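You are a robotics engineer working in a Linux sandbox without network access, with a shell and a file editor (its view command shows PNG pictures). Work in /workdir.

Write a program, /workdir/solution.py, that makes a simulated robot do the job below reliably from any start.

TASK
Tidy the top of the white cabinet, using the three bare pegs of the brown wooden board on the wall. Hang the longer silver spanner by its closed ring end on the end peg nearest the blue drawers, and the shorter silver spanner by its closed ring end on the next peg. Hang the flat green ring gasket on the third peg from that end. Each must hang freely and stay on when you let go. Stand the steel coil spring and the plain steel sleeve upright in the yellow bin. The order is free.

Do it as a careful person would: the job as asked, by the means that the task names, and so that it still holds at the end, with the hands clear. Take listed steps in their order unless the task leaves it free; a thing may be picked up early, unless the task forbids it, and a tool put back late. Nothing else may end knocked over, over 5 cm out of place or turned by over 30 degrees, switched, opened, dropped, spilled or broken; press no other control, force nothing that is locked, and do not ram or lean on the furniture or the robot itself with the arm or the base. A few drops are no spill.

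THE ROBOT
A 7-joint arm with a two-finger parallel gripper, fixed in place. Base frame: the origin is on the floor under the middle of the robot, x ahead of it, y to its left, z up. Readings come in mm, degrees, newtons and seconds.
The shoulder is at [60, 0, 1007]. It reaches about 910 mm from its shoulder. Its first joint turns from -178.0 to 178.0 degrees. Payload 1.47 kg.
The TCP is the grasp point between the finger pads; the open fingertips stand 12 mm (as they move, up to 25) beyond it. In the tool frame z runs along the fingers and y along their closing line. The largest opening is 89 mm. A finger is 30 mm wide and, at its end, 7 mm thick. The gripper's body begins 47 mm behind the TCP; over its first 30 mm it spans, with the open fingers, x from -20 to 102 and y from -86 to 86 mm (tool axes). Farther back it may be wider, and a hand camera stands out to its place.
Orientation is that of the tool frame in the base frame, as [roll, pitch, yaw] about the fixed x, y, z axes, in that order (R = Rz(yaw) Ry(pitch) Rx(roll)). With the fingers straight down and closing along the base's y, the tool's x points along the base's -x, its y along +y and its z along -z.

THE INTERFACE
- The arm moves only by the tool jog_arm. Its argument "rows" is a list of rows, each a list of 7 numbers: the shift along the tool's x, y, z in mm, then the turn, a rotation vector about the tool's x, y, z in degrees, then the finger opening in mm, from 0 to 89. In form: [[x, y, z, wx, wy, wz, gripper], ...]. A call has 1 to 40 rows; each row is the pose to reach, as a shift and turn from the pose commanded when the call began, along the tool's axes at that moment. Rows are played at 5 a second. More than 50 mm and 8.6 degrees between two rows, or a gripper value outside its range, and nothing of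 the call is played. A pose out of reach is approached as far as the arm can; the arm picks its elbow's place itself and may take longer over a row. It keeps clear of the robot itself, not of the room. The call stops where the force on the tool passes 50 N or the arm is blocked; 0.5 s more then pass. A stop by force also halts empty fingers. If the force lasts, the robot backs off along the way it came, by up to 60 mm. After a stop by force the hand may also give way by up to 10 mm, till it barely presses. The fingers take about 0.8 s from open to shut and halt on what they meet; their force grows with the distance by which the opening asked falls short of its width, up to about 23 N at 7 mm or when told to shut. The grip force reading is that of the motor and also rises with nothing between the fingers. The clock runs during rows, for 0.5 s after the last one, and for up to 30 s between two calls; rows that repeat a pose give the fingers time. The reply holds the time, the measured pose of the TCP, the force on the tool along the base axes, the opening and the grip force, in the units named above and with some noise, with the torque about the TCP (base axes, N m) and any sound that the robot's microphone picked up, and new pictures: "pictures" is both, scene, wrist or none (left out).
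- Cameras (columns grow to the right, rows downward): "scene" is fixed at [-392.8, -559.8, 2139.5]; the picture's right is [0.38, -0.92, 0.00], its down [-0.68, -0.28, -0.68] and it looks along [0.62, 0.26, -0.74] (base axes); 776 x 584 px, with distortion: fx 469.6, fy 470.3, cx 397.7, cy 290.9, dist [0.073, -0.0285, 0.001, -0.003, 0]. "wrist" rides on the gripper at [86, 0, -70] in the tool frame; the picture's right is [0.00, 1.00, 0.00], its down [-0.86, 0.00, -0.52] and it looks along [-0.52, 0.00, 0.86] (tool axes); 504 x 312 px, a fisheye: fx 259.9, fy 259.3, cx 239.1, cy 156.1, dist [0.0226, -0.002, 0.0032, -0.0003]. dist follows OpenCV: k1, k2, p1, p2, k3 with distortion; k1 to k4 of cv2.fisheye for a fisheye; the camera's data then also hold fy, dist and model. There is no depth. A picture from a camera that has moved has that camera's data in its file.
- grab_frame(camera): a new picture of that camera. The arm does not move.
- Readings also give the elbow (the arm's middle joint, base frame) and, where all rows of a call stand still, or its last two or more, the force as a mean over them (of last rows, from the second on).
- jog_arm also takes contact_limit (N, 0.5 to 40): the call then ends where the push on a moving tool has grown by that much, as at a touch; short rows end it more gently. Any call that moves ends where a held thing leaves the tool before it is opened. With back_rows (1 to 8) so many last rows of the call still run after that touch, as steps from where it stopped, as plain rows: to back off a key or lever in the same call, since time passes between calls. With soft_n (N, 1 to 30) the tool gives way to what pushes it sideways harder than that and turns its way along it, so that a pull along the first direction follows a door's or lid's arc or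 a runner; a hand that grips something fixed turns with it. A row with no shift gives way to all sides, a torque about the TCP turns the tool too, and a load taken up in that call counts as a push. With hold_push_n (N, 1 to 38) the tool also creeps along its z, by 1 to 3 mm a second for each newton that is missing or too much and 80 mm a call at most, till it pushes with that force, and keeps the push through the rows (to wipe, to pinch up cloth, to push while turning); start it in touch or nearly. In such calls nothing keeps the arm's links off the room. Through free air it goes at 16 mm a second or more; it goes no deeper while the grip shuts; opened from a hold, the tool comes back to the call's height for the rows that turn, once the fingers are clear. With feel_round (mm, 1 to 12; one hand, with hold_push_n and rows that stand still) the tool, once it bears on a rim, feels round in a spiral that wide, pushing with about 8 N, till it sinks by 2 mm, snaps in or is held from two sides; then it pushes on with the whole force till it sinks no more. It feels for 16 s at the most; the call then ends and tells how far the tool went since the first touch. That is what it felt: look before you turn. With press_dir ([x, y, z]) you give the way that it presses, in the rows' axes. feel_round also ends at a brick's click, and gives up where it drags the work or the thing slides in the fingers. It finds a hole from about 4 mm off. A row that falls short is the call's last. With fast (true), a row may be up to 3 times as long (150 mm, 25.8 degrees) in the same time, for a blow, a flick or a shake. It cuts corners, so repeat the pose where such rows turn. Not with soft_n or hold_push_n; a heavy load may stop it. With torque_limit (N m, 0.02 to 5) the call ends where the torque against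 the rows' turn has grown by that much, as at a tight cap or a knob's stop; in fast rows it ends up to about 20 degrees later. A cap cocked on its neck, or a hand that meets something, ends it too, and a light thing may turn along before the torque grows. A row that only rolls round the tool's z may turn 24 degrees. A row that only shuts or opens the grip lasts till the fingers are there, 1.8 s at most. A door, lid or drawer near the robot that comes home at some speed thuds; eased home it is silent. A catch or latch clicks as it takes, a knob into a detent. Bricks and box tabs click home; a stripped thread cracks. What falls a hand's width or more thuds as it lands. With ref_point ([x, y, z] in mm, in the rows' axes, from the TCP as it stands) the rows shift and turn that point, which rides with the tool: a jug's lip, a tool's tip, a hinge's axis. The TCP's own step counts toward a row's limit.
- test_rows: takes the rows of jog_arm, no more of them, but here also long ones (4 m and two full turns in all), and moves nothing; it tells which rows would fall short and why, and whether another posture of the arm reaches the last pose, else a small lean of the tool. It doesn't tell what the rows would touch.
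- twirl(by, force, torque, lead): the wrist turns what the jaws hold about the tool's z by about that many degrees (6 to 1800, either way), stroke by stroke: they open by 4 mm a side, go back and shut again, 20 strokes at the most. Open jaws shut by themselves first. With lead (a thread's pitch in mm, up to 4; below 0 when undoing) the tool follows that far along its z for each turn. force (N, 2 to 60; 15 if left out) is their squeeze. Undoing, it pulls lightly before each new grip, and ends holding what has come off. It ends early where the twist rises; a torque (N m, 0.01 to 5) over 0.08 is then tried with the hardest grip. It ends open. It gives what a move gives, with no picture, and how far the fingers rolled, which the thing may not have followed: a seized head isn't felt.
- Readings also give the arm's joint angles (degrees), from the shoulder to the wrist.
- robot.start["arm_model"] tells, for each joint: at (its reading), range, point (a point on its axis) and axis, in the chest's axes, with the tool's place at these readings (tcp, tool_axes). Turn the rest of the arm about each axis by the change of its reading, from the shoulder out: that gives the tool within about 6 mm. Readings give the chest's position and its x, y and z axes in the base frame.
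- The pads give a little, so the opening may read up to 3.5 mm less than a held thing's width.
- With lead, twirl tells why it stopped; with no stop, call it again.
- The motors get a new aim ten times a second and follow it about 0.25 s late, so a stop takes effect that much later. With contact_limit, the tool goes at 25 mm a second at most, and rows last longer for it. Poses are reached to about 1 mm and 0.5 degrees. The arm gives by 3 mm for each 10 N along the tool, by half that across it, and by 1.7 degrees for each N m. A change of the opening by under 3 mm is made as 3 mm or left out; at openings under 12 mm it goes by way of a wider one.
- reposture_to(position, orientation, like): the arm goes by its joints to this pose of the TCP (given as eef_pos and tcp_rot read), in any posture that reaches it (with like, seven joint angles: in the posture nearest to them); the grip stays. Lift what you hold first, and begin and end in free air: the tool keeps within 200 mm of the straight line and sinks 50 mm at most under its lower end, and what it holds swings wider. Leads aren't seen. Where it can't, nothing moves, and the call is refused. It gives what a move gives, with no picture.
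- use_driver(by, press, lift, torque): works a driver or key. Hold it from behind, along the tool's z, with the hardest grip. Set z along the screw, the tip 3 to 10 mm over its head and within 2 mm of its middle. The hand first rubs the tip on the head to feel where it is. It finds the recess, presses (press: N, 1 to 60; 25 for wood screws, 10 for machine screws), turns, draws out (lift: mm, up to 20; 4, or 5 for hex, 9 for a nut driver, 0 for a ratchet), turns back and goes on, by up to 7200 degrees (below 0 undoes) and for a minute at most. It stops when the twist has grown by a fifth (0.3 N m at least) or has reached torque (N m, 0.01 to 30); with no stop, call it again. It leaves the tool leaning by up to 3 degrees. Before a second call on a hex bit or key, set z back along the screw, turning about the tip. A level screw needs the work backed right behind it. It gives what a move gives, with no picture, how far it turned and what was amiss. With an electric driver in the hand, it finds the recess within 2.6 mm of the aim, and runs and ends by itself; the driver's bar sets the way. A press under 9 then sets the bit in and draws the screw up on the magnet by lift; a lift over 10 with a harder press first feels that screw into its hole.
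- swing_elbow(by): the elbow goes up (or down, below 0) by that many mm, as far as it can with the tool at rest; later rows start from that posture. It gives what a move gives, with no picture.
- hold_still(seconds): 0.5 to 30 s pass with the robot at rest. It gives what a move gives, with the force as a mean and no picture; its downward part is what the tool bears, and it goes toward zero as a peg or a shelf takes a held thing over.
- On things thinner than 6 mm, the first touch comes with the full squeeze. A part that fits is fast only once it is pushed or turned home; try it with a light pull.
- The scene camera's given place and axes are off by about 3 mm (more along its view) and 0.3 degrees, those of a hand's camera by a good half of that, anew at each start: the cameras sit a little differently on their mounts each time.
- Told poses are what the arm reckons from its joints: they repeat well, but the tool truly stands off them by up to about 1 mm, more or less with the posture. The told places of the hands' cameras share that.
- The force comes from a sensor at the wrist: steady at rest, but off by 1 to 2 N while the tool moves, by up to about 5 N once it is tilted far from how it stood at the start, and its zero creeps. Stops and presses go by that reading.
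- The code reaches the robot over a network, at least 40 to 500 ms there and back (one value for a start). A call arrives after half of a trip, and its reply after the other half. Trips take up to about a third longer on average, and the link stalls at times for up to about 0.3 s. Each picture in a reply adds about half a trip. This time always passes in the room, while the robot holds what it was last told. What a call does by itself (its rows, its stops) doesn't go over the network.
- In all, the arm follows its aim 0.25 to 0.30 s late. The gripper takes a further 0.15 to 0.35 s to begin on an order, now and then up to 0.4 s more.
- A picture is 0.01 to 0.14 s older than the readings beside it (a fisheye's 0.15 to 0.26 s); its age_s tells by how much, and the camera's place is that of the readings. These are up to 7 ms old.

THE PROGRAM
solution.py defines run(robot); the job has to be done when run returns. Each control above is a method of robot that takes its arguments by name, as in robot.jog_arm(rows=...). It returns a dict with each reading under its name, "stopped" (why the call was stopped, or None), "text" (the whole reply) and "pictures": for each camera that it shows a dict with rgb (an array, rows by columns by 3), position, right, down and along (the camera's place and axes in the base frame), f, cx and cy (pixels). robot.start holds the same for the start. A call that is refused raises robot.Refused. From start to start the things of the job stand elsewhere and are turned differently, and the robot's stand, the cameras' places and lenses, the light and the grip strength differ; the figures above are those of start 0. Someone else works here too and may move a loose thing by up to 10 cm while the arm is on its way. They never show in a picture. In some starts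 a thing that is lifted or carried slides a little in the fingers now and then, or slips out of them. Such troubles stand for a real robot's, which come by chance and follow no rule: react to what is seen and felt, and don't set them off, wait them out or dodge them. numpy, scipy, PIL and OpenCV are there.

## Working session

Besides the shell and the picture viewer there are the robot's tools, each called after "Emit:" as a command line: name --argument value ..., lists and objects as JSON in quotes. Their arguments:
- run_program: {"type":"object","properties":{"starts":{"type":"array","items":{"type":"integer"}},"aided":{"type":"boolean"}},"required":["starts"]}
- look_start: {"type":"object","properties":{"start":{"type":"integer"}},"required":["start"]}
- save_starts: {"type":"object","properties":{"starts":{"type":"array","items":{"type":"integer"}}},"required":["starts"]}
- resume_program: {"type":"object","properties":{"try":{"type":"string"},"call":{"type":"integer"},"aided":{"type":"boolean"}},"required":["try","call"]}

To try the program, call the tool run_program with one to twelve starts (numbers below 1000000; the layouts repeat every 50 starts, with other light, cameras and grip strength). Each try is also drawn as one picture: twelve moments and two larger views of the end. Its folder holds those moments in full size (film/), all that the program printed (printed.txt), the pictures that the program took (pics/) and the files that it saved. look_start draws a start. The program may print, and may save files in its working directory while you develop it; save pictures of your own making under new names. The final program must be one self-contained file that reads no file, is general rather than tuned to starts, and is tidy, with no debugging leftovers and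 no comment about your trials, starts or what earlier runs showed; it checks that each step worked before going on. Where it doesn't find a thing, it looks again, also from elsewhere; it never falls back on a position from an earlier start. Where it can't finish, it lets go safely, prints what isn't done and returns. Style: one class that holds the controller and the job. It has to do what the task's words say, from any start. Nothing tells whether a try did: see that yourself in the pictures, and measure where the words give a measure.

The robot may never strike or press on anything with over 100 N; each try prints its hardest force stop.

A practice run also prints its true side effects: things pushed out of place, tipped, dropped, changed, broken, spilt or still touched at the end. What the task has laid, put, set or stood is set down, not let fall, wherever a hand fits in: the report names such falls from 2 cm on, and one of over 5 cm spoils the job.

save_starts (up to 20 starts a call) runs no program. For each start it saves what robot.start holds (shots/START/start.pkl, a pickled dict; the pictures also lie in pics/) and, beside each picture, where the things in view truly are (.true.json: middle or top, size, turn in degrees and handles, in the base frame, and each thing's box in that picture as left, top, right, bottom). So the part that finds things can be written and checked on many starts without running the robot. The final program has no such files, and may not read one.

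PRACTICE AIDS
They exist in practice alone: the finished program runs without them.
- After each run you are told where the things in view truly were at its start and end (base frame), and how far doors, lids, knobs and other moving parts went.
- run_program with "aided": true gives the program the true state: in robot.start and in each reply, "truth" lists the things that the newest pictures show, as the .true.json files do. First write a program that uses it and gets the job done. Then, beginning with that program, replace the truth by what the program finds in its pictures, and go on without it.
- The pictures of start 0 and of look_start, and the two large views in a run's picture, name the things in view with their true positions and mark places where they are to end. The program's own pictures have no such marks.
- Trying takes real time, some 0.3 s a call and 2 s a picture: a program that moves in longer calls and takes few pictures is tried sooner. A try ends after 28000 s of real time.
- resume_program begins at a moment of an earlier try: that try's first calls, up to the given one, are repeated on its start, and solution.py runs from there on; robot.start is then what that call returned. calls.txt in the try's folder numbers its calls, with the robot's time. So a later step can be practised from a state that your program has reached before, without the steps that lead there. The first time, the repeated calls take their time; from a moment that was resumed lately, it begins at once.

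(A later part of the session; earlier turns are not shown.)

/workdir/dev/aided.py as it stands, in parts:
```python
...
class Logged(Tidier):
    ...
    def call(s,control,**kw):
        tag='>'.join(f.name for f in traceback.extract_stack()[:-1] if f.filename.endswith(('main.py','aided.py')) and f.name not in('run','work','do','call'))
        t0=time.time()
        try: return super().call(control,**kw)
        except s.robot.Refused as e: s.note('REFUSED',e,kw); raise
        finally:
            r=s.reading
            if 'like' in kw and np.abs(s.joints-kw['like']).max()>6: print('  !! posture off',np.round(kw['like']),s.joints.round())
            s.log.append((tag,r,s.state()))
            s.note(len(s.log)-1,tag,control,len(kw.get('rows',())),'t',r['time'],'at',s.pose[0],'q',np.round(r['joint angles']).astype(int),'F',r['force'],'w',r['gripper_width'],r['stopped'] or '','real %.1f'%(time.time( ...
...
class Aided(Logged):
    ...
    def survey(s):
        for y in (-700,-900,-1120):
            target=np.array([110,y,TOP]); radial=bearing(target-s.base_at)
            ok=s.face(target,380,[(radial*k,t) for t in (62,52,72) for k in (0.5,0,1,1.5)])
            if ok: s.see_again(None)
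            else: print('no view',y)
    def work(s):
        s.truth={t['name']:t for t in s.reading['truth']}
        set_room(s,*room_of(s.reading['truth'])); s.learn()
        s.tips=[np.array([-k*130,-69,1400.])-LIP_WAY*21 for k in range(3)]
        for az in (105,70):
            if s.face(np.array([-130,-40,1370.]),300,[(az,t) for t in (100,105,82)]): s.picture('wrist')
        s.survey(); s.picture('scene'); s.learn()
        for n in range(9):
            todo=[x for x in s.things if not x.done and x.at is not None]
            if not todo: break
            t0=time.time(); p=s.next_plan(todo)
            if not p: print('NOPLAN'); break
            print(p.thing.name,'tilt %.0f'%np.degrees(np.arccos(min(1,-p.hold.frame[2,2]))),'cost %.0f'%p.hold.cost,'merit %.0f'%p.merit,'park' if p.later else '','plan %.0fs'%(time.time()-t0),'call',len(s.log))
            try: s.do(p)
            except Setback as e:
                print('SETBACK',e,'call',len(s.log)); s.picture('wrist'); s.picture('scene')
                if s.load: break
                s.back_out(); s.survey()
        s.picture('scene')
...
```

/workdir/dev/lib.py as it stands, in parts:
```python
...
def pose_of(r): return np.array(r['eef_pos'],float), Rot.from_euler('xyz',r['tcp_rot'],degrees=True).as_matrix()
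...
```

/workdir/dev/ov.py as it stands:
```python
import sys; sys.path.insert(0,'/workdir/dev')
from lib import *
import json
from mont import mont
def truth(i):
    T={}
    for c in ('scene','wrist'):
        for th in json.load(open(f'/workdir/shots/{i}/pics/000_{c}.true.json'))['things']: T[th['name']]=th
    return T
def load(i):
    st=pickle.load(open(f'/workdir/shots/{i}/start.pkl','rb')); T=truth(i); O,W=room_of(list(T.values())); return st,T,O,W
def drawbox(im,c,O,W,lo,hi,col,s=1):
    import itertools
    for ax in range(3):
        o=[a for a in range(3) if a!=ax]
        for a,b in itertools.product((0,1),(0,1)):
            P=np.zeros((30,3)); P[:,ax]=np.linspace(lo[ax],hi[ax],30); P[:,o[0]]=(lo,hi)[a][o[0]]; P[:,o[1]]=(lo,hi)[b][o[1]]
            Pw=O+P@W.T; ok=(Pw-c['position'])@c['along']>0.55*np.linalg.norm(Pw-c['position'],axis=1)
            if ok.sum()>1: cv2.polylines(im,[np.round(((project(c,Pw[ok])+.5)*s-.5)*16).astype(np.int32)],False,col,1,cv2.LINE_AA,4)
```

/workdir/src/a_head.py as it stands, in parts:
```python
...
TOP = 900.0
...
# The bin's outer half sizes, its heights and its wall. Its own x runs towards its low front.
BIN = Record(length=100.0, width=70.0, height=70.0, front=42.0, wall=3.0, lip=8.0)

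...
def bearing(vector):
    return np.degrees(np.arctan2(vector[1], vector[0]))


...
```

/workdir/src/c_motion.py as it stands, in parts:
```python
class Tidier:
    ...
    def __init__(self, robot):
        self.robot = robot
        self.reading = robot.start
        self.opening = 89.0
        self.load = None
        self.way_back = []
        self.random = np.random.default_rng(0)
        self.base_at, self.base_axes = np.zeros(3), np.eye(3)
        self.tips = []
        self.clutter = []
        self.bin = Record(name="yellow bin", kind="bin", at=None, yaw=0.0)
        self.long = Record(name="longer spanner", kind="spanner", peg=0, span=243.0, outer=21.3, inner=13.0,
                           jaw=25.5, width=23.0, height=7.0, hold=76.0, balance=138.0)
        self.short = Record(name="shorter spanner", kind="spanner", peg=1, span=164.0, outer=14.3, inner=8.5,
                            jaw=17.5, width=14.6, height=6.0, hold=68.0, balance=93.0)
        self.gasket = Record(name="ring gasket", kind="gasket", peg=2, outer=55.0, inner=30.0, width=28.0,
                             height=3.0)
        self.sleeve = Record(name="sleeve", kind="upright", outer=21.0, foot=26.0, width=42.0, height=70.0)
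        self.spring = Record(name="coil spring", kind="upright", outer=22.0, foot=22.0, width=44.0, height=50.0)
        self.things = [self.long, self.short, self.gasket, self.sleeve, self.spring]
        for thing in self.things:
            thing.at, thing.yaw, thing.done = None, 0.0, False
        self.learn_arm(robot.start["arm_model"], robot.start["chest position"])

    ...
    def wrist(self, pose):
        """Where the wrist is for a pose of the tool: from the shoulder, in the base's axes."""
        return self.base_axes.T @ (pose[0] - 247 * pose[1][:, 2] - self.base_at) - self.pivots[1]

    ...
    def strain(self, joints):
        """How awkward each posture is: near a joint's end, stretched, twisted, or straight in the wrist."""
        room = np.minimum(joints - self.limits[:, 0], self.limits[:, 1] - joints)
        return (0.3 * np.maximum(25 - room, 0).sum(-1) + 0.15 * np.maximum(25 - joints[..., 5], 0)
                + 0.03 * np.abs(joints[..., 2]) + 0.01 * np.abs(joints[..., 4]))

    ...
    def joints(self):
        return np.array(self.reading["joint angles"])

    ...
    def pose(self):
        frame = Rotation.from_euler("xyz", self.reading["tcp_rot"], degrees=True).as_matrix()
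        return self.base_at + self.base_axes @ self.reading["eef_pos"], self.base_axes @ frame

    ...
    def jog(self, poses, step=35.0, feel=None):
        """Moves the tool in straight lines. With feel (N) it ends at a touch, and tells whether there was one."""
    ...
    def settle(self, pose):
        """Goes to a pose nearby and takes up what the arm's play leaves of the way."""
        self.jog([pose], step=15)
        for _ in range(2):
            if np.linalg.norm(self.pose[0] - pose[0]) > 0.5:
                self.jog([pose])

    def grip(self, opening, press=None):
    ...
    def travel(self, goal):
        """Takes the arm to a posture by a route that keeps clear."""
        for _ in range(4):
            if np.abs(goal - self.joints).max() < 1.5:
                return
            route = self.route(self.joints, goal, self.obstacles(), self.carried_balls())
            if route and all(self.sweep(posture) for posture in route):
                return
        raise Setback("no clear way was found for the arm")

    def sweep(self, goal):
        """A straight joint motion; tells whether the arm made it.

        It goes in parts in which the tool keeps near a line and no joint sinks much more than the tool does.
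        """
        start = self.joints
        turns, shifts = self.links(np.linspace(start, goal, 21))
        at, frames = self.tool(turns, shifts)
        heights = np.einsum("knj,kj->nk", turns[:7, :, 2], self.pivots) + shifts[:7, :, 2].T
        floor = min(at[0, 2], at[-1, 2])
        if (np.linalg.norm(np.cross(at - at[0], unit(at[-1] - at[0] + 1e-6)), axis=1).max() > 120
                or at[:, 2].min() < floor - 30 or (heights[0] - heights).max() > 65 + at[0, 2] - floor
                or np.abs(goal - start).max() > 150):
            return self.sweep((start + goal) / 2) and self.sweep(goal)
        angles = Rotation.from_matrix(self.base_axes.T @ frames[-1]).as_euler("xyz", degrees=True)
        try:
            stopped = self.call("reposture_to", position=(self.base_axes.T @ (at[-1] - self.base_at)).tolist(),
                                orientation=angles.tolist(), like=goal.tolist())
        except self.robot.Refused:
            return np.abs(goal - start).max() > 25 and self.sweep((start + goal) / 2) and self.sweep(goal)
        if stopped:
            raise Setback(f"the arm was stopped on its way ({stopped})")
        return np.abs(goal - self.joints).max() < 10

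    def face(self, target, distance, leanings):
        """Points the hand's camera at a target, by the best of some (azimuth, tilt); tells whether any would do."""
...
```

View /tmp/m.png

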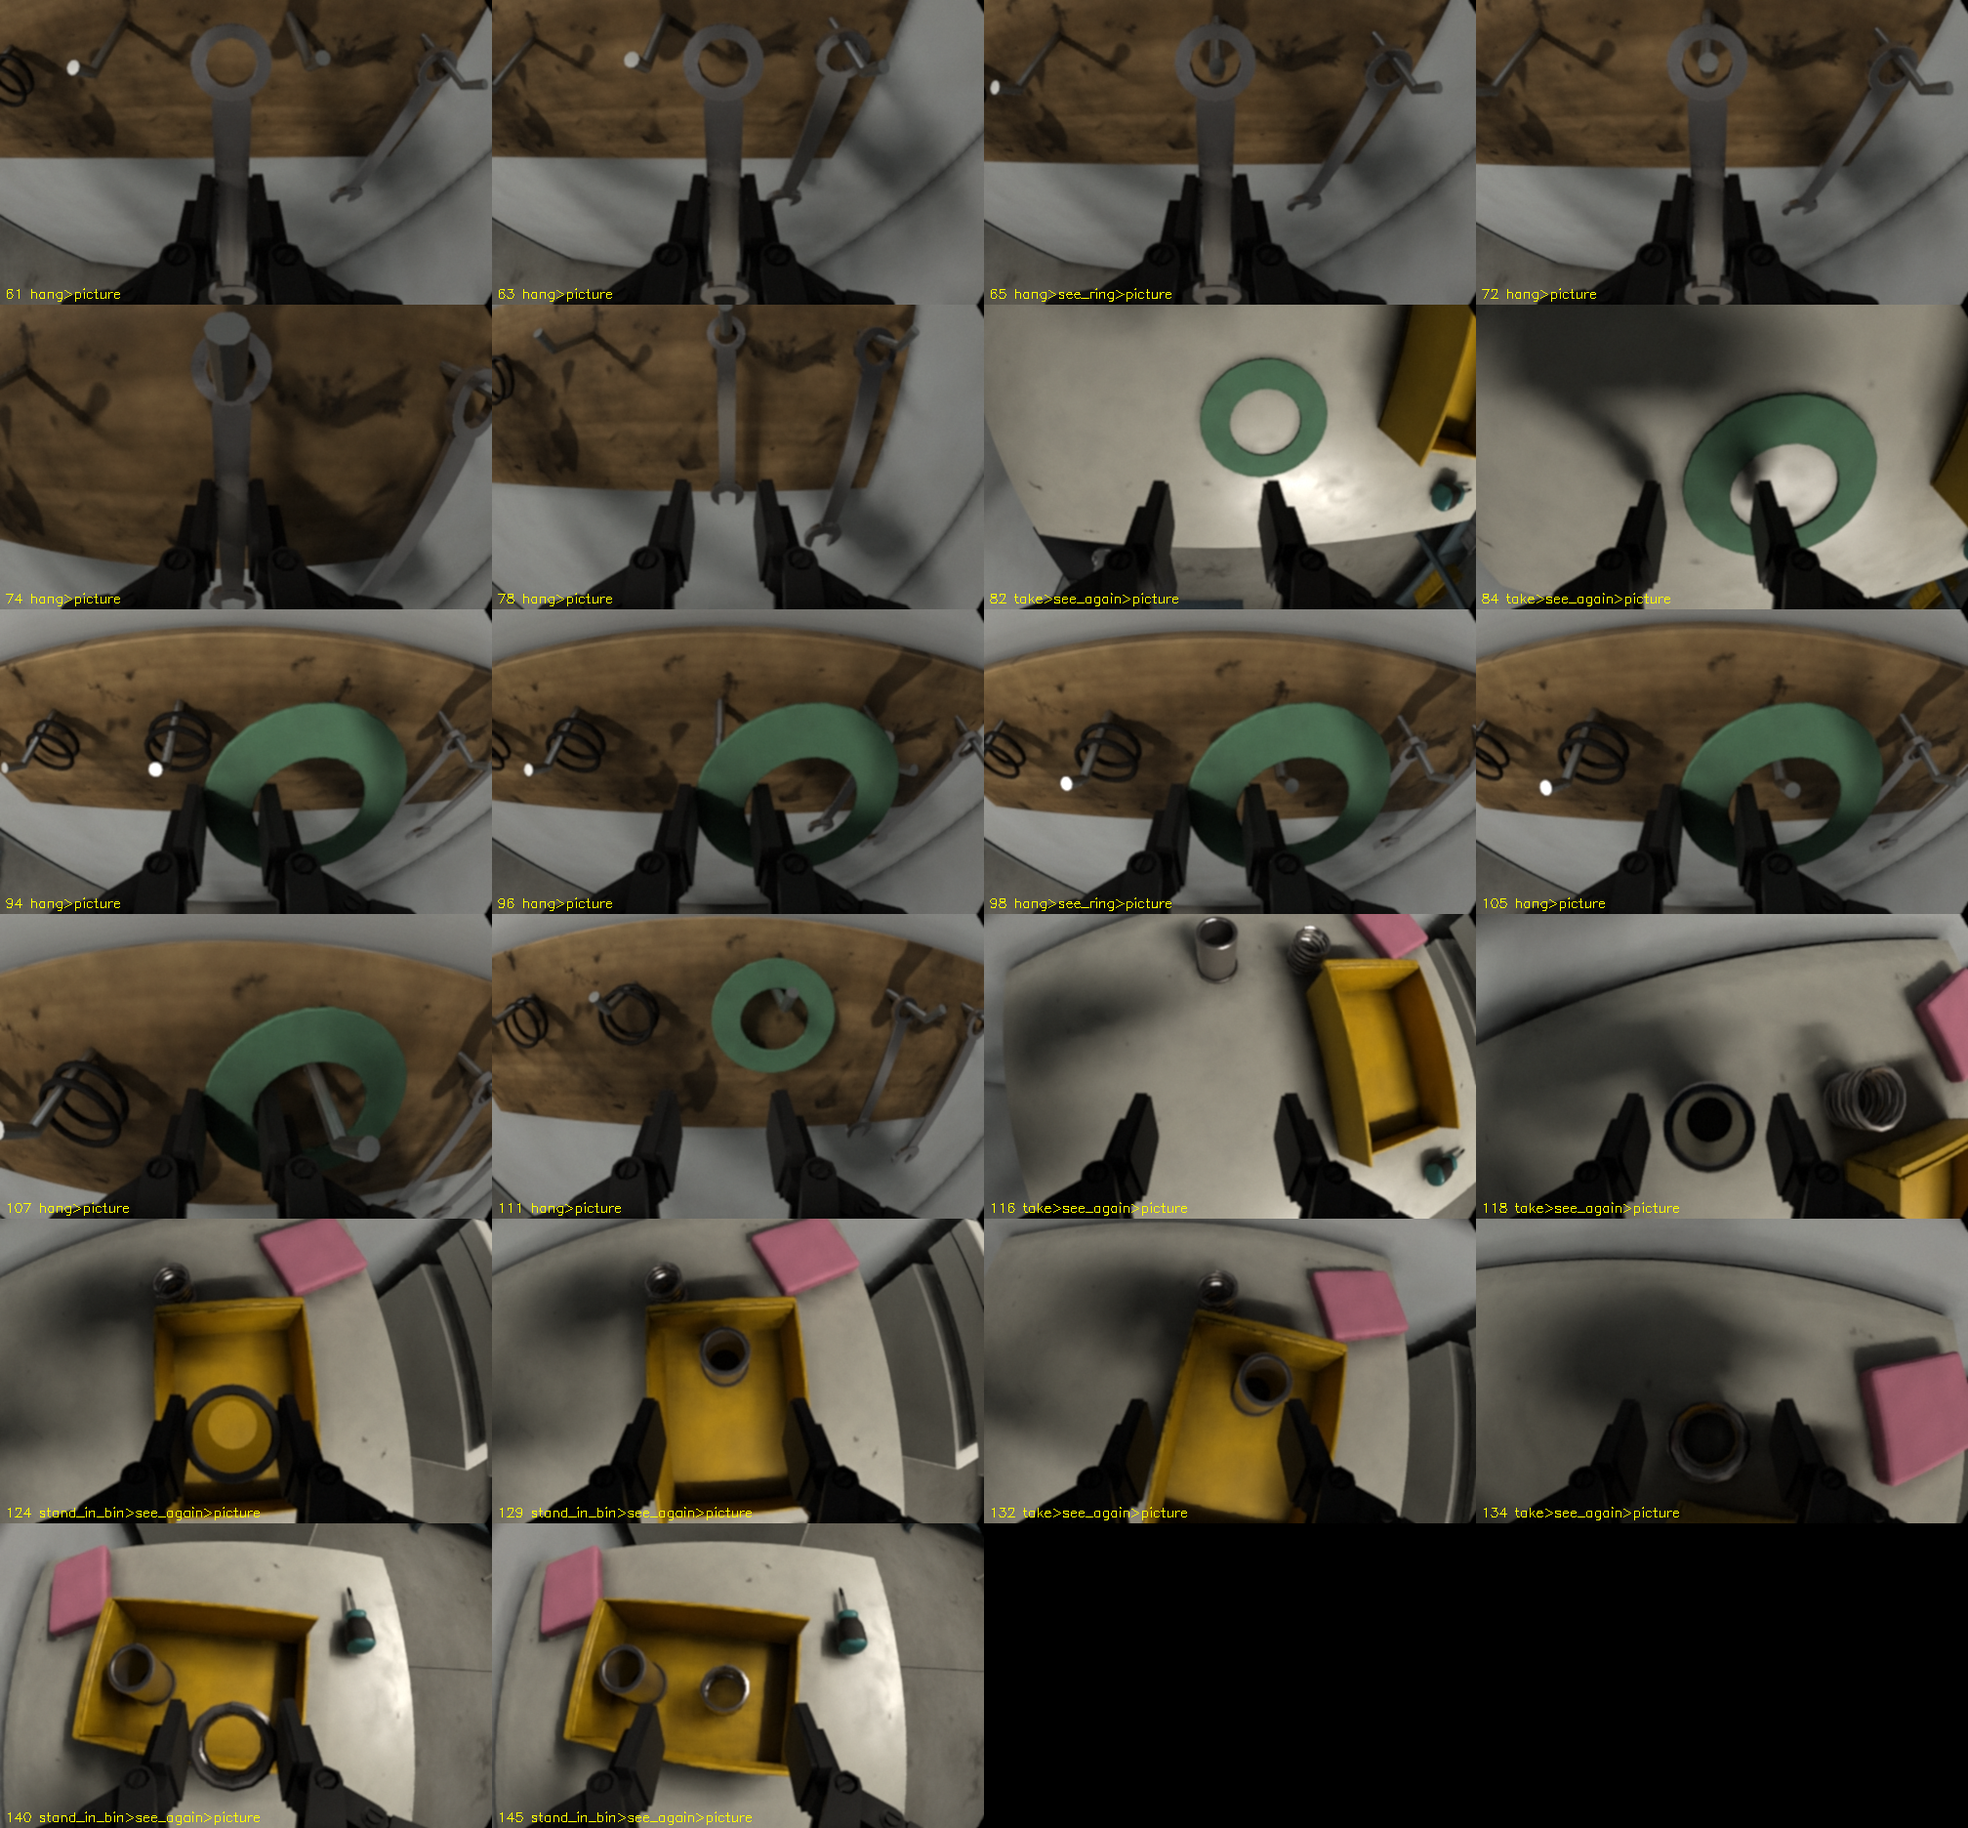

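```bash
cd /workdir && python - <<'E'
import sys; sys.path.insert(0,'dev')
from ov import *
np.set_printoptions(precision=2,suppress=True,linewidth=200)
for i in range(0,30,3):
    st,T,O,W=load(i); c=st['pictures']['wrist']; p,R=pose_of(st)
    print(i,c['rgb'].shape,c['f'],c['cx'],c['cy'],c['model'],(c['position']-p)@R,c['along']@R)
E
python - <<'E'
p='/workdir/src/c_motion.py'; s=open(p).read()
s=s.replace('''        """How awkward each posture is: near a joint's end, stretched, twisted, or straight in the wrist."""''','''        """How awkward each posture is: near a joint's end, twisted, or straight in the shoulder or the wrist."""''')
s=s.replace("+ 0.03 * np.abs(joints[..., 2]) +","+ 0.1 * np.maximum(8 - np.abs(joints[..., 1]), 0) + 0.03 * np.abs(joints[..., 2])\n                +")
s=s.replace('''        self.jog([pose], step=15)
        for _ in range(2):
            if np.linalg.norm(self.pose[0] - pose[0]) > 0.5:
                self.jog([pose])
''','''        self.jog([pose], step=15)
        if np.linalg.norm(self.pose[0] - pose[0]) > 1.0:
            self.jog([pose])
''')
s=s.replace('''            if np.abs(goal - self.joints).max() < 1.5:
                return
''','''            if self.off_posture(goal) < 1.5:
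                return
''')
s=s.replace('''        return np.abs(goal - self.joints).max() < 10
''','''        return self.off_posture(goal) < 10

    def off_posture(self, goal):
        """How far the joints are from a posture. Under an upright upper arm, the first and third act as one."""
        off = self.joints - goal
        return np.abs([off[0] + off[2], off[0] * np.sin(np.radians(goal[1])), off[1], *off[3:]]).max()
''')
s=s.replace("hold=76.0","hold=74.0")
open(p,'w').write(s)
p='/workdir/src/a_head.py'; s=open(p).read()
s=s.replace("wall=3.0, lip","wall=4.0, lip")
open(p,'w').write(s)
p='/workdir/dev/aided.py'; s=open(p).read()
s=s.replace('''        for y in (-700,-900,-1120):
            target=np.array([110,y,TOP]); radial=bearing(target-s.base_at)
            ok=s.face(target,380,[(radial*k,t) for t in (62,52,72) for k in (0.5,0,1,1.5)])
''','''        for x,y,d,tilts in ((-20,-720,380,(35,25,45,15)),(170,-720,370,(62,52,72)),(170,-930,370,(62,52,72)),(120,-1120,380,(62,52,72)),(-20,-980,380,(40,50,30))):
            target=np.array([x,y,TOP]); radial=bearing(target-s.base_at)
            ok=s.face(target,d,[(radial*k,t) for t in tilts for k in (0.5,0,1,1.5)])
''')
s=s.replace("np.abs(s.joints-kw['like']).max()>6","s.off_posture(np.array(kw['like']))>6")
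s=s.replace("for t in (100,105,82)]","for t in (82,75,100)]")
open(p,'w').write(s)
E
python -c "import solution"
```

```text
0 (312, 504, 3) 259.9 239.1 156.1 fisheye [ 85.6  -0.2 -70.5] [-0.52 -0.    0.86]
3 (312, 504, 3) 259.9 239.1 156.1 fisheye [ 85.4   0.3 -70.6] [-0.52  0.    0.86]
6 (312, 504, 3) 259.9 239.1 156.1 fisheye [ 84.7   0.1 -70.6] [-0.52 -0.    0.86]
9 (312, 504, 3) 259.9 239.1 156.1 fisheye [ 84.5  -0.2 -70.7] [-0.52 -0.    0.86]
12 (312, 504, 3) 259.9 239.1 156.1 fisheye [ 85.2   -0.08 -70.6 ] [-0.52  0.    0.86]
15 (312, 504, 3) 259.9 239.1 156.1 fisheye [ 85.2   -0.55 -70.5 ] [-0.52  0.    0.86]
18 (312, 504, 3) 259.9 239.1 156.1 fisheye [ 84.7    0.18 -70.4 ] [-0.52  0.    0.86]
21 (312, 504, 3) 259.9 239.1 156.1 fisheye [ 85.5    0.57 -70.3 ] [-0.52 -0.    0.86]
24 (312, 504, 3) 259.9 239.1 156.1 fisheye [ 84.5  -0.4 -70.4] [-0.52  0.    0.86]
27 (312, 504, 3) 259.9 239.1 156.1 fisheye [ 85.4   0.5 -70.3] [-0.52 -0.    0.86]
```

Emit:
run_program --starts '[0,8,19,4]' --aided true

```text
start 0: the program ran to its end; ended at 256 s after 140 calls; force stops 0; side effects: none; picture: runs/013_start0/film.png
truly, at the start (base frame, mm): twenty-two millimeter ring spanner middle [351.0, -463.0, 903.0], turned -34.0 degrees; seal ring board sixth peg top [756.0, 13.0, 1404.0], turned -135.0 degrees; fourteen millimeter ring spanner middle [198.0, -468.0, 903.0], turned 140.0 degrees; seal ring board fifth peg top [664.0, 105.0, 1404.0], turned -135.0 degrees; ring gasket middle [50.0, -513.0, 901.0], turned -41.0 degrees; seal ring board fourth peg top [572.0, 197.0, 1404.0], turned -135.0 degrees; seal spring middle [253.0, -841.0, 925.0], turned 80.0 degrees; yellow parts bin middle [196.0, -715.0, 935.0], turned 130.0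 degrees; sleeve for shrinking middle [308.0, -586.0, 935.0], turned -101.0 degrees; o-ring middle [481.0, 290.0, 1379.0], turned 135.0 degrees; o-ring middle [492.0, 301.0, 1379.0], turned 135.0 degrees; o-ring middle [389.0, 382.0, 1379.0], turned 135.0 degrees; o-ring middle [400.0, 393.0, 1379.0], turned 135.0 degrees
truly, at the end (base frame, mm): twenty-two millimeter ring spanner middle [758.0, 16.0, 1267.0], turned 40.0 degrees; seal ring board sixth peg top [756.0, 13.0, 1404.0], turned -135.0 degrees; fourteen millimeter ring spanner middle [665.0, 107.0, 1311.0], turned -35.0 degrees; seal ring board fifth peg top [664.0, 105.0, 1404.0], turned -135.0 degrees; ring gasket middle [574.0, 199.0, 1370.0], turned 111.0 degrees; seal ring board fourth peg top [572.0, 197.0, 1404.0], turned -135.0 degrees; seal spring middle [218.0, -734.0, 929.0], turned 115.0 degrees; yellow parts bin middle [196.0, -715.0, 935.0], turned 130.0 degrees; sleeve for shrinking middle [159.0, -711.0, 939.0], turned -86.0 degrees; o-ring drawer bank number thirty-four drawer middle [216.0, -821.0, 1251.0], slid to 0.0 (shut 0.0, open 158.0); o-ring drawer bank number thirty-three drawer middle [326.0, -711.0, 1251.0], slid to 0.0 (shut 0.0, open 158.0); seal parts cabinet carbon rings drawer middle [119.0, -614.0, 794.0], slid to 0.0 (shut 0.0, open 396.0); o-ring drawer bank number thirty-five drawer middle [106.0, -930.0, 1251.0], slid to 0.0 (shut 0.0, open 158.0); o-ring drawer bank number twenty-eight drawer middle [216.0, -821.0, 1346.0], slid to 0.0 (shut 0.0, open 158.0); o-ring drawer bank number twenty-seven drawer middle [326.0, -711.0, 1346.0], slid to 0.0 (shut 0.0, open 158.0); packing foam middle [113.0, -990.0, 913.0]
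truly, parts that move: o-ring drawer bank number nineteen drawer slides from 0 (shut) to 158 (open) mm: 0 at the start, 0 to 0 on the way, 0 at the end; o-ring drawer bank number thirty-two drawer slides from 0 (shut) to 158 (open) mm: 0 at the start, 0 to 0 on the way, 0 at the end; o-ring drawer bank number thirty-three drawer slides from 0 (shut) to 158 (open) mm: 0 at the start, 0 to 0 on the way, 0 at the end; o-ring drawer bank number twenty-six drawer slides from 0 (shut) to 158 (open) mm: 0 at the start, 0 to 0 on the way, 0 at the end; o-ring drawer bank number thirty-one drawer slides from 0 (shut) to 158 (open) mm: 0 at the start, 0 to 0 on the way, 0 at the end; o-ring drawer bank number twenty-seven drawer slides from 0 (shut) to 158 (open) mm: 0 at the start, 0 to 0 on the way, 0 at the end; o-ring drawer bank number twenty-five drawer slides from 0 (shut) to 158 (open) mm: 0 at the start, 0 to 0 on the way, 0 at the end; o-ring drawer bank number twenty drawer slides from 0 (shut) to 158 (open) mm: 0 at the start, 0 to 0 on the way, 0 at the end
  !! posture off [116. -67. -42.  63. -35.  73. -29.] [103. -54. -60.  64.  -5.  68. -42.]
longer spanner tilt 0 cost 0 merit 38  plan 0s call 19
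  in hand long [-48.4  -0.5  21.9] expected [-49.3   0.   20.5] tilt 71 tool tilt 70.1
shorter spanner tilt 0 cost 0 merit 40  plan 0s call 49
  in hand short [-17.1   0.9  21.8] expected [-15.7   0.   21.6] tilt 66 tool tilt 66.0
ring gasket tilt 0 cost 0 merit 39  plan 0s call 76
  !! posture off [ -6. -31. -67.  81.  43.  58.  12.] [-72.   1. -16. 107.   0.  72. -43.]
  in hand gasket [-1.4 41.9 23.5] expected [ 0.  41.  21.9] tilt 70 tool tilt 70.0
sleeve tilt 22 cost 3 merit 30  plan 1s call 106
coil spring tilt 45 cost 13 merit 12  plan 1s call 123
real 522s robot 255s calls 141

start 8: the program ran to its end; ended at 79 s after 54 calls; force stops 0; side effects: tools a spanner is still touched; picture: runs/013_start8/film.png
truly, at the start (base frame, mm): twenty-two millimeter ring spanner middle [444.0, -410.0, 903.0], turned 134.0 degrees; seal ring board sixth peg top [827.0, 84.0, 1404.0], turned -135.0 degrees; fourteen millimeter ring spanner middle [327.0, -406.0, 903.0], turned -54.0 degrees; seal ring board fifth peg top [735.0, 176.0, 1404.0], turned -135.0 degrees; ring gasket middle [148.0, -444.0, 901.0], turned -161.0 degrees; seal ring board fourth peg top [643.0, 268.0, 1404.0], turned -135.0 degrees; seal spring middle [252.0, -537.0, 925.0], turned -154.0 degrees; yellow parts bin middle [335.0, -740.0, 935.0], turned 124.0 degrees; sleeve for shrinking middle [549.0, -640.0, 935.0], turned -48.0 degrees; o-ring middle [552.0, 361.0, 1379.0], turned 135.0 degrees
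truly, at the end (base frame, mm): twenty-two millimeter ring spanner middle [770.0, -8.0, 1312.0], turned -135.0 degrees; seal ring board sixth peg top [827.0, 84.0, 1404.0], turned -135.0 degrees; fourteen millimeter ring spanner middle [327.0, -406.0, 903.0], turned -54.0 degrees; seal ring board fifth peg top [735.0, 176.0, 1404.0], turned -135.0 degrees; ring gasket middle [148.0, -444.0, 901.0], turned -161.0 degrees; seal ring board fourth peg top [643.0, 268.0, 1404.0], turned -135.0 degrees; seal spring middle [252.0, -537.0, 925.0], turned -154.0 degrees; yellow parts bin middle [335.0, -740.0, 935.0], turned 124.0 degrees; o-ring middle [552.0, 361.0, 1379.0], turned 135.0 degrees; o-ring drawer bank number twenty-five drawer middle [616.0, -421.0, 1346.0], slid to 0.0 (shut 0.0, open 158.0); o-ring middle [563.0, 372.0, 1379.0], turned 135.0 degrees; o-ring drawer bank number nineteen drawer middle [616.0, -421.0, 1441.0], slid to 0.0 (shut 0.0, open 158.0); o-ring drawer bank number thirty-one drawer middle [616.0, -421.0, 1251.0], slid to 0.0 (shut 0.0, open 158.0)
truly, parts that move: o-ring drawer bank number nineteen drawer slides from 0 (shut) to 158 (open) mm: 0 at the start, 0 to 0 on the way, 0 at the end; o-ring drawer bank number thirty-one drawer slides from 0 (shut) to 158 (open) mm: 0 at the start, 0 to 0 on the way, 0 at the end; o-ring drawer bank number twenty-five drawer slides from 0 (shut) to 158 (open) mm: 0 at the start, 0 to 0 on the way, 0 at the end; o-ring drawer bank number thirty-two drawer slides from 0 (shut) to 158 (open) mm: 0 at the start, 0 to 0 on the way, 0 at the end; o-ring drawer bank number thirty-three drawer slides from 0 (shut) to 158 (open) mm: 0 at the start, 0 to 0 on the way, 0 at the end; o-ring drawer bank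 number twenty-six drawer slides from 0 (shut) to 158 (open) mm: 0 at the start, 0 to 0 on the way, 0 at the end; o-ring drawer bank number twenty-seven drawer slides from 0 (shut) to 158 (open) mm: 0 at the start, 0 to 0 on the way, 0 at the end; o-ring drawer bank number twenty drawer slides from 0 (shut) to 158 (open) mm: 0 at the start, 0 to 0 on the way, 0 at the end
longer spanner tilt 0 cost 0 merit 30 park plan 0s call 20
longer spanner tilt 0 cost 0 merit 38  plan 0s call 36
  !! posture off [-19.  28.  11.  45.  53.  67. -60.] [-55.  -5.  27. 117.  14.  75.  25.]
SETBACK the arm fell short of its aim (no stop was told) call 52
real 159s robot 78s calls 55

start 19: the program ran to its end; ended at 93 s after 64 calls; force stops 0; side effects: tools a spanner is still touched; picture: runs/013_start19/film.png
truly, at the start (base frame, mm): twenty-two millimeter ring spanner middle [542.0, 122.0, 903.0], turned -177.0 degrees; seal ring board sixth peg top [475.0, 694.0, 1404.0], turned -90.0 degrees; fourteen millimeter ring spanner middle [434.0, 5.0, 903.0], turned -33.0 degrees; seal ring board fifth peg top [345.0, 694.0, 1404.0], turned -90.0 degrees; ring gasket middle [412.0, -175.0, 901.0], turned -66.0 degrees; seal ring board fourth peg top [215.0, 694.0, 1404.0], turned -90.0 degrees; seal spring middle [674.0, -39.0, 925.0], turned -125.0 degrees; yellow parts bin middle [725.0, -254.0, 935.0], turned -8.0 degrees; sleeve for shrinking middle [813.0, -97.0, 935.0], turned 78.0 degrees; o-ring drawer bank number thirty-two drawer middle [683.0, 33.0, 1251.0], slid to 0.0 (shut 0.0, open 158.0); o-ring drawer bank number thirty-three drawer middle [683.0, -122.0, 1251.0], slid to 0.0 (shut 0.0, open 158.0); o-ring drawer bank number twenty-six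 drawer middle [683.0, 33.0, 1346.0], slid to 0.0 (shut 0.0, open 158.0); o-ring drawer bank number twenty-seven drawer middle [683.0, -122.0, 1346.0], slid to 0.0 (shut 0.0, open 158.0); o-ring drawer bank number thirty-one drawer middle [683.0, 188.0, 1251.0], slid to 0.0 (shut 0.0, open 158.0); o-ring drawer bank number twenty drawer middle [683.0, 33.0, 1441.0], slid to 0.0 (shut 0.0, open 158.0); o-ring drawer bank number twenty-five drawer middle [683.0, 188.0, 1346.0], slid to 0.0 (shut 0.0, open 158.0)
truly, at the end (base frame, mm): twenty-two millimeter ring spanner middle [510.0, 587.0, 1311.0], turned -90.0 degrees; seal ring board sixth peg top [475.0, 694.0, 1404.0], turned -90.0 degrees; fourteen millimeter ring spanner middle [434.0, 5.0, 903.0], turned -33.0 degrees; seal ring board fifth peg top [345.0, 694.0, 1404.0], turned -90.0 degrees; ring gasket middle [412.0, -175.0, 901.0], turned -66.0 degrees; seal ring board fourth peg top [215.0, 694.0, 1404.0], turned -90.0 degrees; seal spring middle [674.0, -39.0, 925.0], turned -125.0 degrees; yellow parts bin middle [725.0, -254.0, 935.0], turned -8.0 degrees; sleeve for shrinking middle [813.0, -97.0, 935.0], turned 78.0 degrees; o-ring drawer bank number twenty-five drawer middle [683.0, 188.0, 1346.0], slid to 0.0 (shut 0.0, open 158.0); o-ring drawer bank number nineteen drawer middle [683.0, 188.0, 1441.0], slid to 0.0 (shut 0.0, open 158.0); o-ring middle [85.0, 695.0, 1379.0], turned -180.0 degrees; o-ring drawer bank number thirty-one drawer middle [683.0, 188.0, 1251.0], slid to 0.0 (shut 0.0, open 158.0); o-ring middle [85.0, 711.0, 1379.0], turned 180.0 degrees
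truly, parts that move: o-ring drawer bank number thirty-two drawer slides from 0 (shut) to 158 (open) mm: 0 at the start, 0 to 0 on the way, 0 at the end; o-ring drawer bank number thirty-three drawer slides from 0 (shut) to 158 (open) mm: 0 at the start, 0 to 0 on the way, 0 at the end; o-ring drawer bank number twenty-six drawer slides from 0 (shut) to 158 (open) mm: 0 at the start, 0 to 0 on the way, 0 at the end; o-ring drawer bank number twenty-seven drawer slides from 0 (shut) to 158 (open) mm: 0 at the start, 0 to 0 on the way, 0 at the end; o-ring drawer bank number thirty-one drawer slides from 0 (shut) to 158 (open) mm: 0 at the start, 0 to 0 on the way, 0 at the end; o-ring drawer bank number twenty drawer slides from 0 (shut) to 158 (open) mm: 0 at the start, 0 to 0 on the way, 0 at the end; o-ring drawer bank number twenty-five drawer slides from 0 (shut) to 158 (open) mm: 0 at the start, 0 to 0 on the way, 0 at the end; o-ring drawer bank number nineteen drawer slides from 0 (shut) to 158 (open) mm: 0 at the start, 0 to 0 on the way, 0 at the end
longer spanner tilt 0 cost 0 merit 29 park plan 0s call 20
SETBACK the longer spanner left the fingers call 30
longer spanner tilt 0 cost 0 merit 37  plan 0s call 46
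  !! posture off [ 41.  28.   5.  45.  49.  57. -54.] [ 27. -13.  -7. 114.  24.  79.  -4.]
SETBACK the arm fell short of its aim (no stop was told) call 62
real 189s robot 92s calls 65

start 4: the program ran to its end; ended at 291 s after 170 calls; force stops 0; side effects: none; picture: runs/013_start4/film.png
truly, at the start (base frame, mm): twenty-two millimeter ring spanner middle [362.0, -220.0, 903.0], turned 0.0 degrees; seal ring board sixth peg top [375.0, 394.0, 1404.0], turned -90.0 degrees; fourteen millimeter ring spanner middle [287.0, -341.0, 903.0], turned -1.0 degrees; seal ring board fifth peg top [245.0, 394.0, 1404.0], turned -90.0 degrees; ring gasket middle [303.0, -474.0, 901.0], turned 6.0 degrees; seal spring middle [381.0, -285.0, 925.0], turned 91.0 degrees; yellow parts bin middle [639.0, -555.0, 935.0], turned 92.0 degrees; sleeve for shrinking middle [579.0, -328.0, 935.0], turned -76.0 degrees; o-ring drawer bank number thirty-one drawer middle [583.0, -112.0, 1251.0], slid to 0.0 (shut 0.0, open 158.0); o-ring drawer bank number twenty-five drawer middle [583.0, -112.0, 1346.0], slid to 0.0 (shut 0.0, open 158.0); o-ring drawer bank number nineteen drawer middle [583.0, -112.0, 1441.0], slid to 0.0 (shut 0.0, open 158.0); o-ring drawer bank number thirty-two drawer middle [583.0, -267.0, 1251.0], slid to 0.0 (shut 0.0, open 158.0); o-ring drawer bank number twenty-six drawer middle [583.0, -267.0, 1346.0], slid to 0.0 (shut 0.0, open 158.0); o-ring drawer bank number thirteen drawer middle [583.0, -112.0, 1536.0], slid to 0.0 (shut 0.0, open 158.0); o-ring drawer bank number twenty drawer middle [583.0, -267.0, 1441.0], slid to 0.0 (shut 0.0, open 158.0)
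truly, at the end (base frame, mm): twenty-two millimeter ring spanner middle [375.0, 398.0, 1267.0], turned 25.0 degrees; seal ring board sixth peg top [375.0, 394.0, 1404.0], turned -90.0 degrees; fourteen millimeter ring spanner middle [245.0, 395.0, 1311.0], turned -22.0 degrees; seal ring board fifth peg top [245.0, 394.0, 1404.0], turned -90.0 degrees; ring gasket middle [116.0, 399.0, 1370.0], turned -159.0 degrees; seal spring middle [612.0, -556.0, 929.0], turned 142.0 degrees; yellow parts bin middle [639.0, -555.0, 935.0], turned 92.0 degrees; sleeve for shrinking middle [670.0, -553.0, 939.0], turned -56.0 degrees; o-ring drawer bank number thirty-four drawer middle [583.0, -577.0, 1251.0], slid to 0.0 (shut 0.0, open 158.0); o-ring drawer bank number thirty-three drawer middle [583.0, -422.0, 1251.0], slid to 0.0 (shut 0.0, open 158.0); o-ring drawer bank number thirty-five drawer middle [583.0, -732.0, 1251.0], slid to 0.0 (shut 0.0, open 158.0); o-ring drawer bank number twenty-eight drawer middle [583.0, -577.0, 1346.0], slid to 0.0 (shut 0.0, open 158.0); packing foam middle [630.0, -770.0, 913.0]; seal parts cabinet carbon rings drawer middle [369.0, -500.0, 794.0], slid to 0.0 (shut 0.0, open 396.0); o-ring drawer bank number twenty-seven drawer middle [583.0, -422.0, 1346.0], slid to 0.0 (shut 0.0, open 158.0); stubby screwdriver middle [239.0, -750.0, 916.0], turned -90.0 degrees
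truly, parts that move: o-ring drawer bank number thirty-one drawer slides from 0 (shut) to 158 (open) mm: 0 at the start, 0 to 0 on the way, 0 at the end; o-ring drawer bank number twenty-five drawer slides from 0 (shut) to 158 (open) mm: 0 at the start, 0 to 0 on the way, 0 at the end; o-ring drawer bank number nineteen drawer slides from 0 (shut) to 158 (open) mm: 0 at the start, 0 to 0 on the way, 0 at the end; o-ring drawer bank number thirty-two drawer slides from 0 (shut) to 158 (open) mm: 0 at the start, 0 to 0 on the way, 0 at the end; o-ring drawer bank number twenty-six drawer slides from 0 (shut) to 158 (open) mm: 0 at the start, 0 to 0 on the way, 0 at the end; o-ring drawer bank number thirteen drawer slides from 0 (shut) to 158 (open) mm: 0 at the start, 0 to 0 on the way, 0 at the end; o-ring drawer bank number twenty drawer slides from 0 (shut) to 158 (open) mm: 0 at the start, 0 to 0 on the way, 0 at the end; o-ring drawer bank number seven drawer slides from 0 (shut) to 158 (open) mm: 0 at the start, 0 to 0 on the way, 0 at the end
longer spanner tilt 0 cost 0 merit 40  plan 0s call 22
  in hand long [-49.2  -0.7  21.8] expected [-49.3   0.   20.5] tilt 70 tool tilt 69.8
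shorter spanner tilt 0 cost 0 merit 39  plan 0s call 50
  in hand short [-14.2   0.1  22.7] expected [-15.7   0.   21.6] tilt 66 tool tilt 66.1
ring gasket tilt 0 cost 0 merit 38  plan 0s call 81
  in hand gasket [  1.6 -41.8  23.3] expected [  0.  -41.   21.9] tilt 70 tool tilt 69.9
coil spring tilt 45 cost 13 merit 11  plan 8s call 112
sleeve tilt 65 cost 11 merit 13  plan 4s call 130
  moved sleeve [ 204. -762.  900.] -> [ 150. -772.  900.] tilt 0
SETBACK the sleeve is no longer between the fingers call 136
sleeve tilt 65 cost 11 merit 12  plan 4s call 153
  moved sleeve [ 298.  -987.8  904. ] -> [ 295. -987.  904.] tilt 0
real 668s robot 291s calls 171
```

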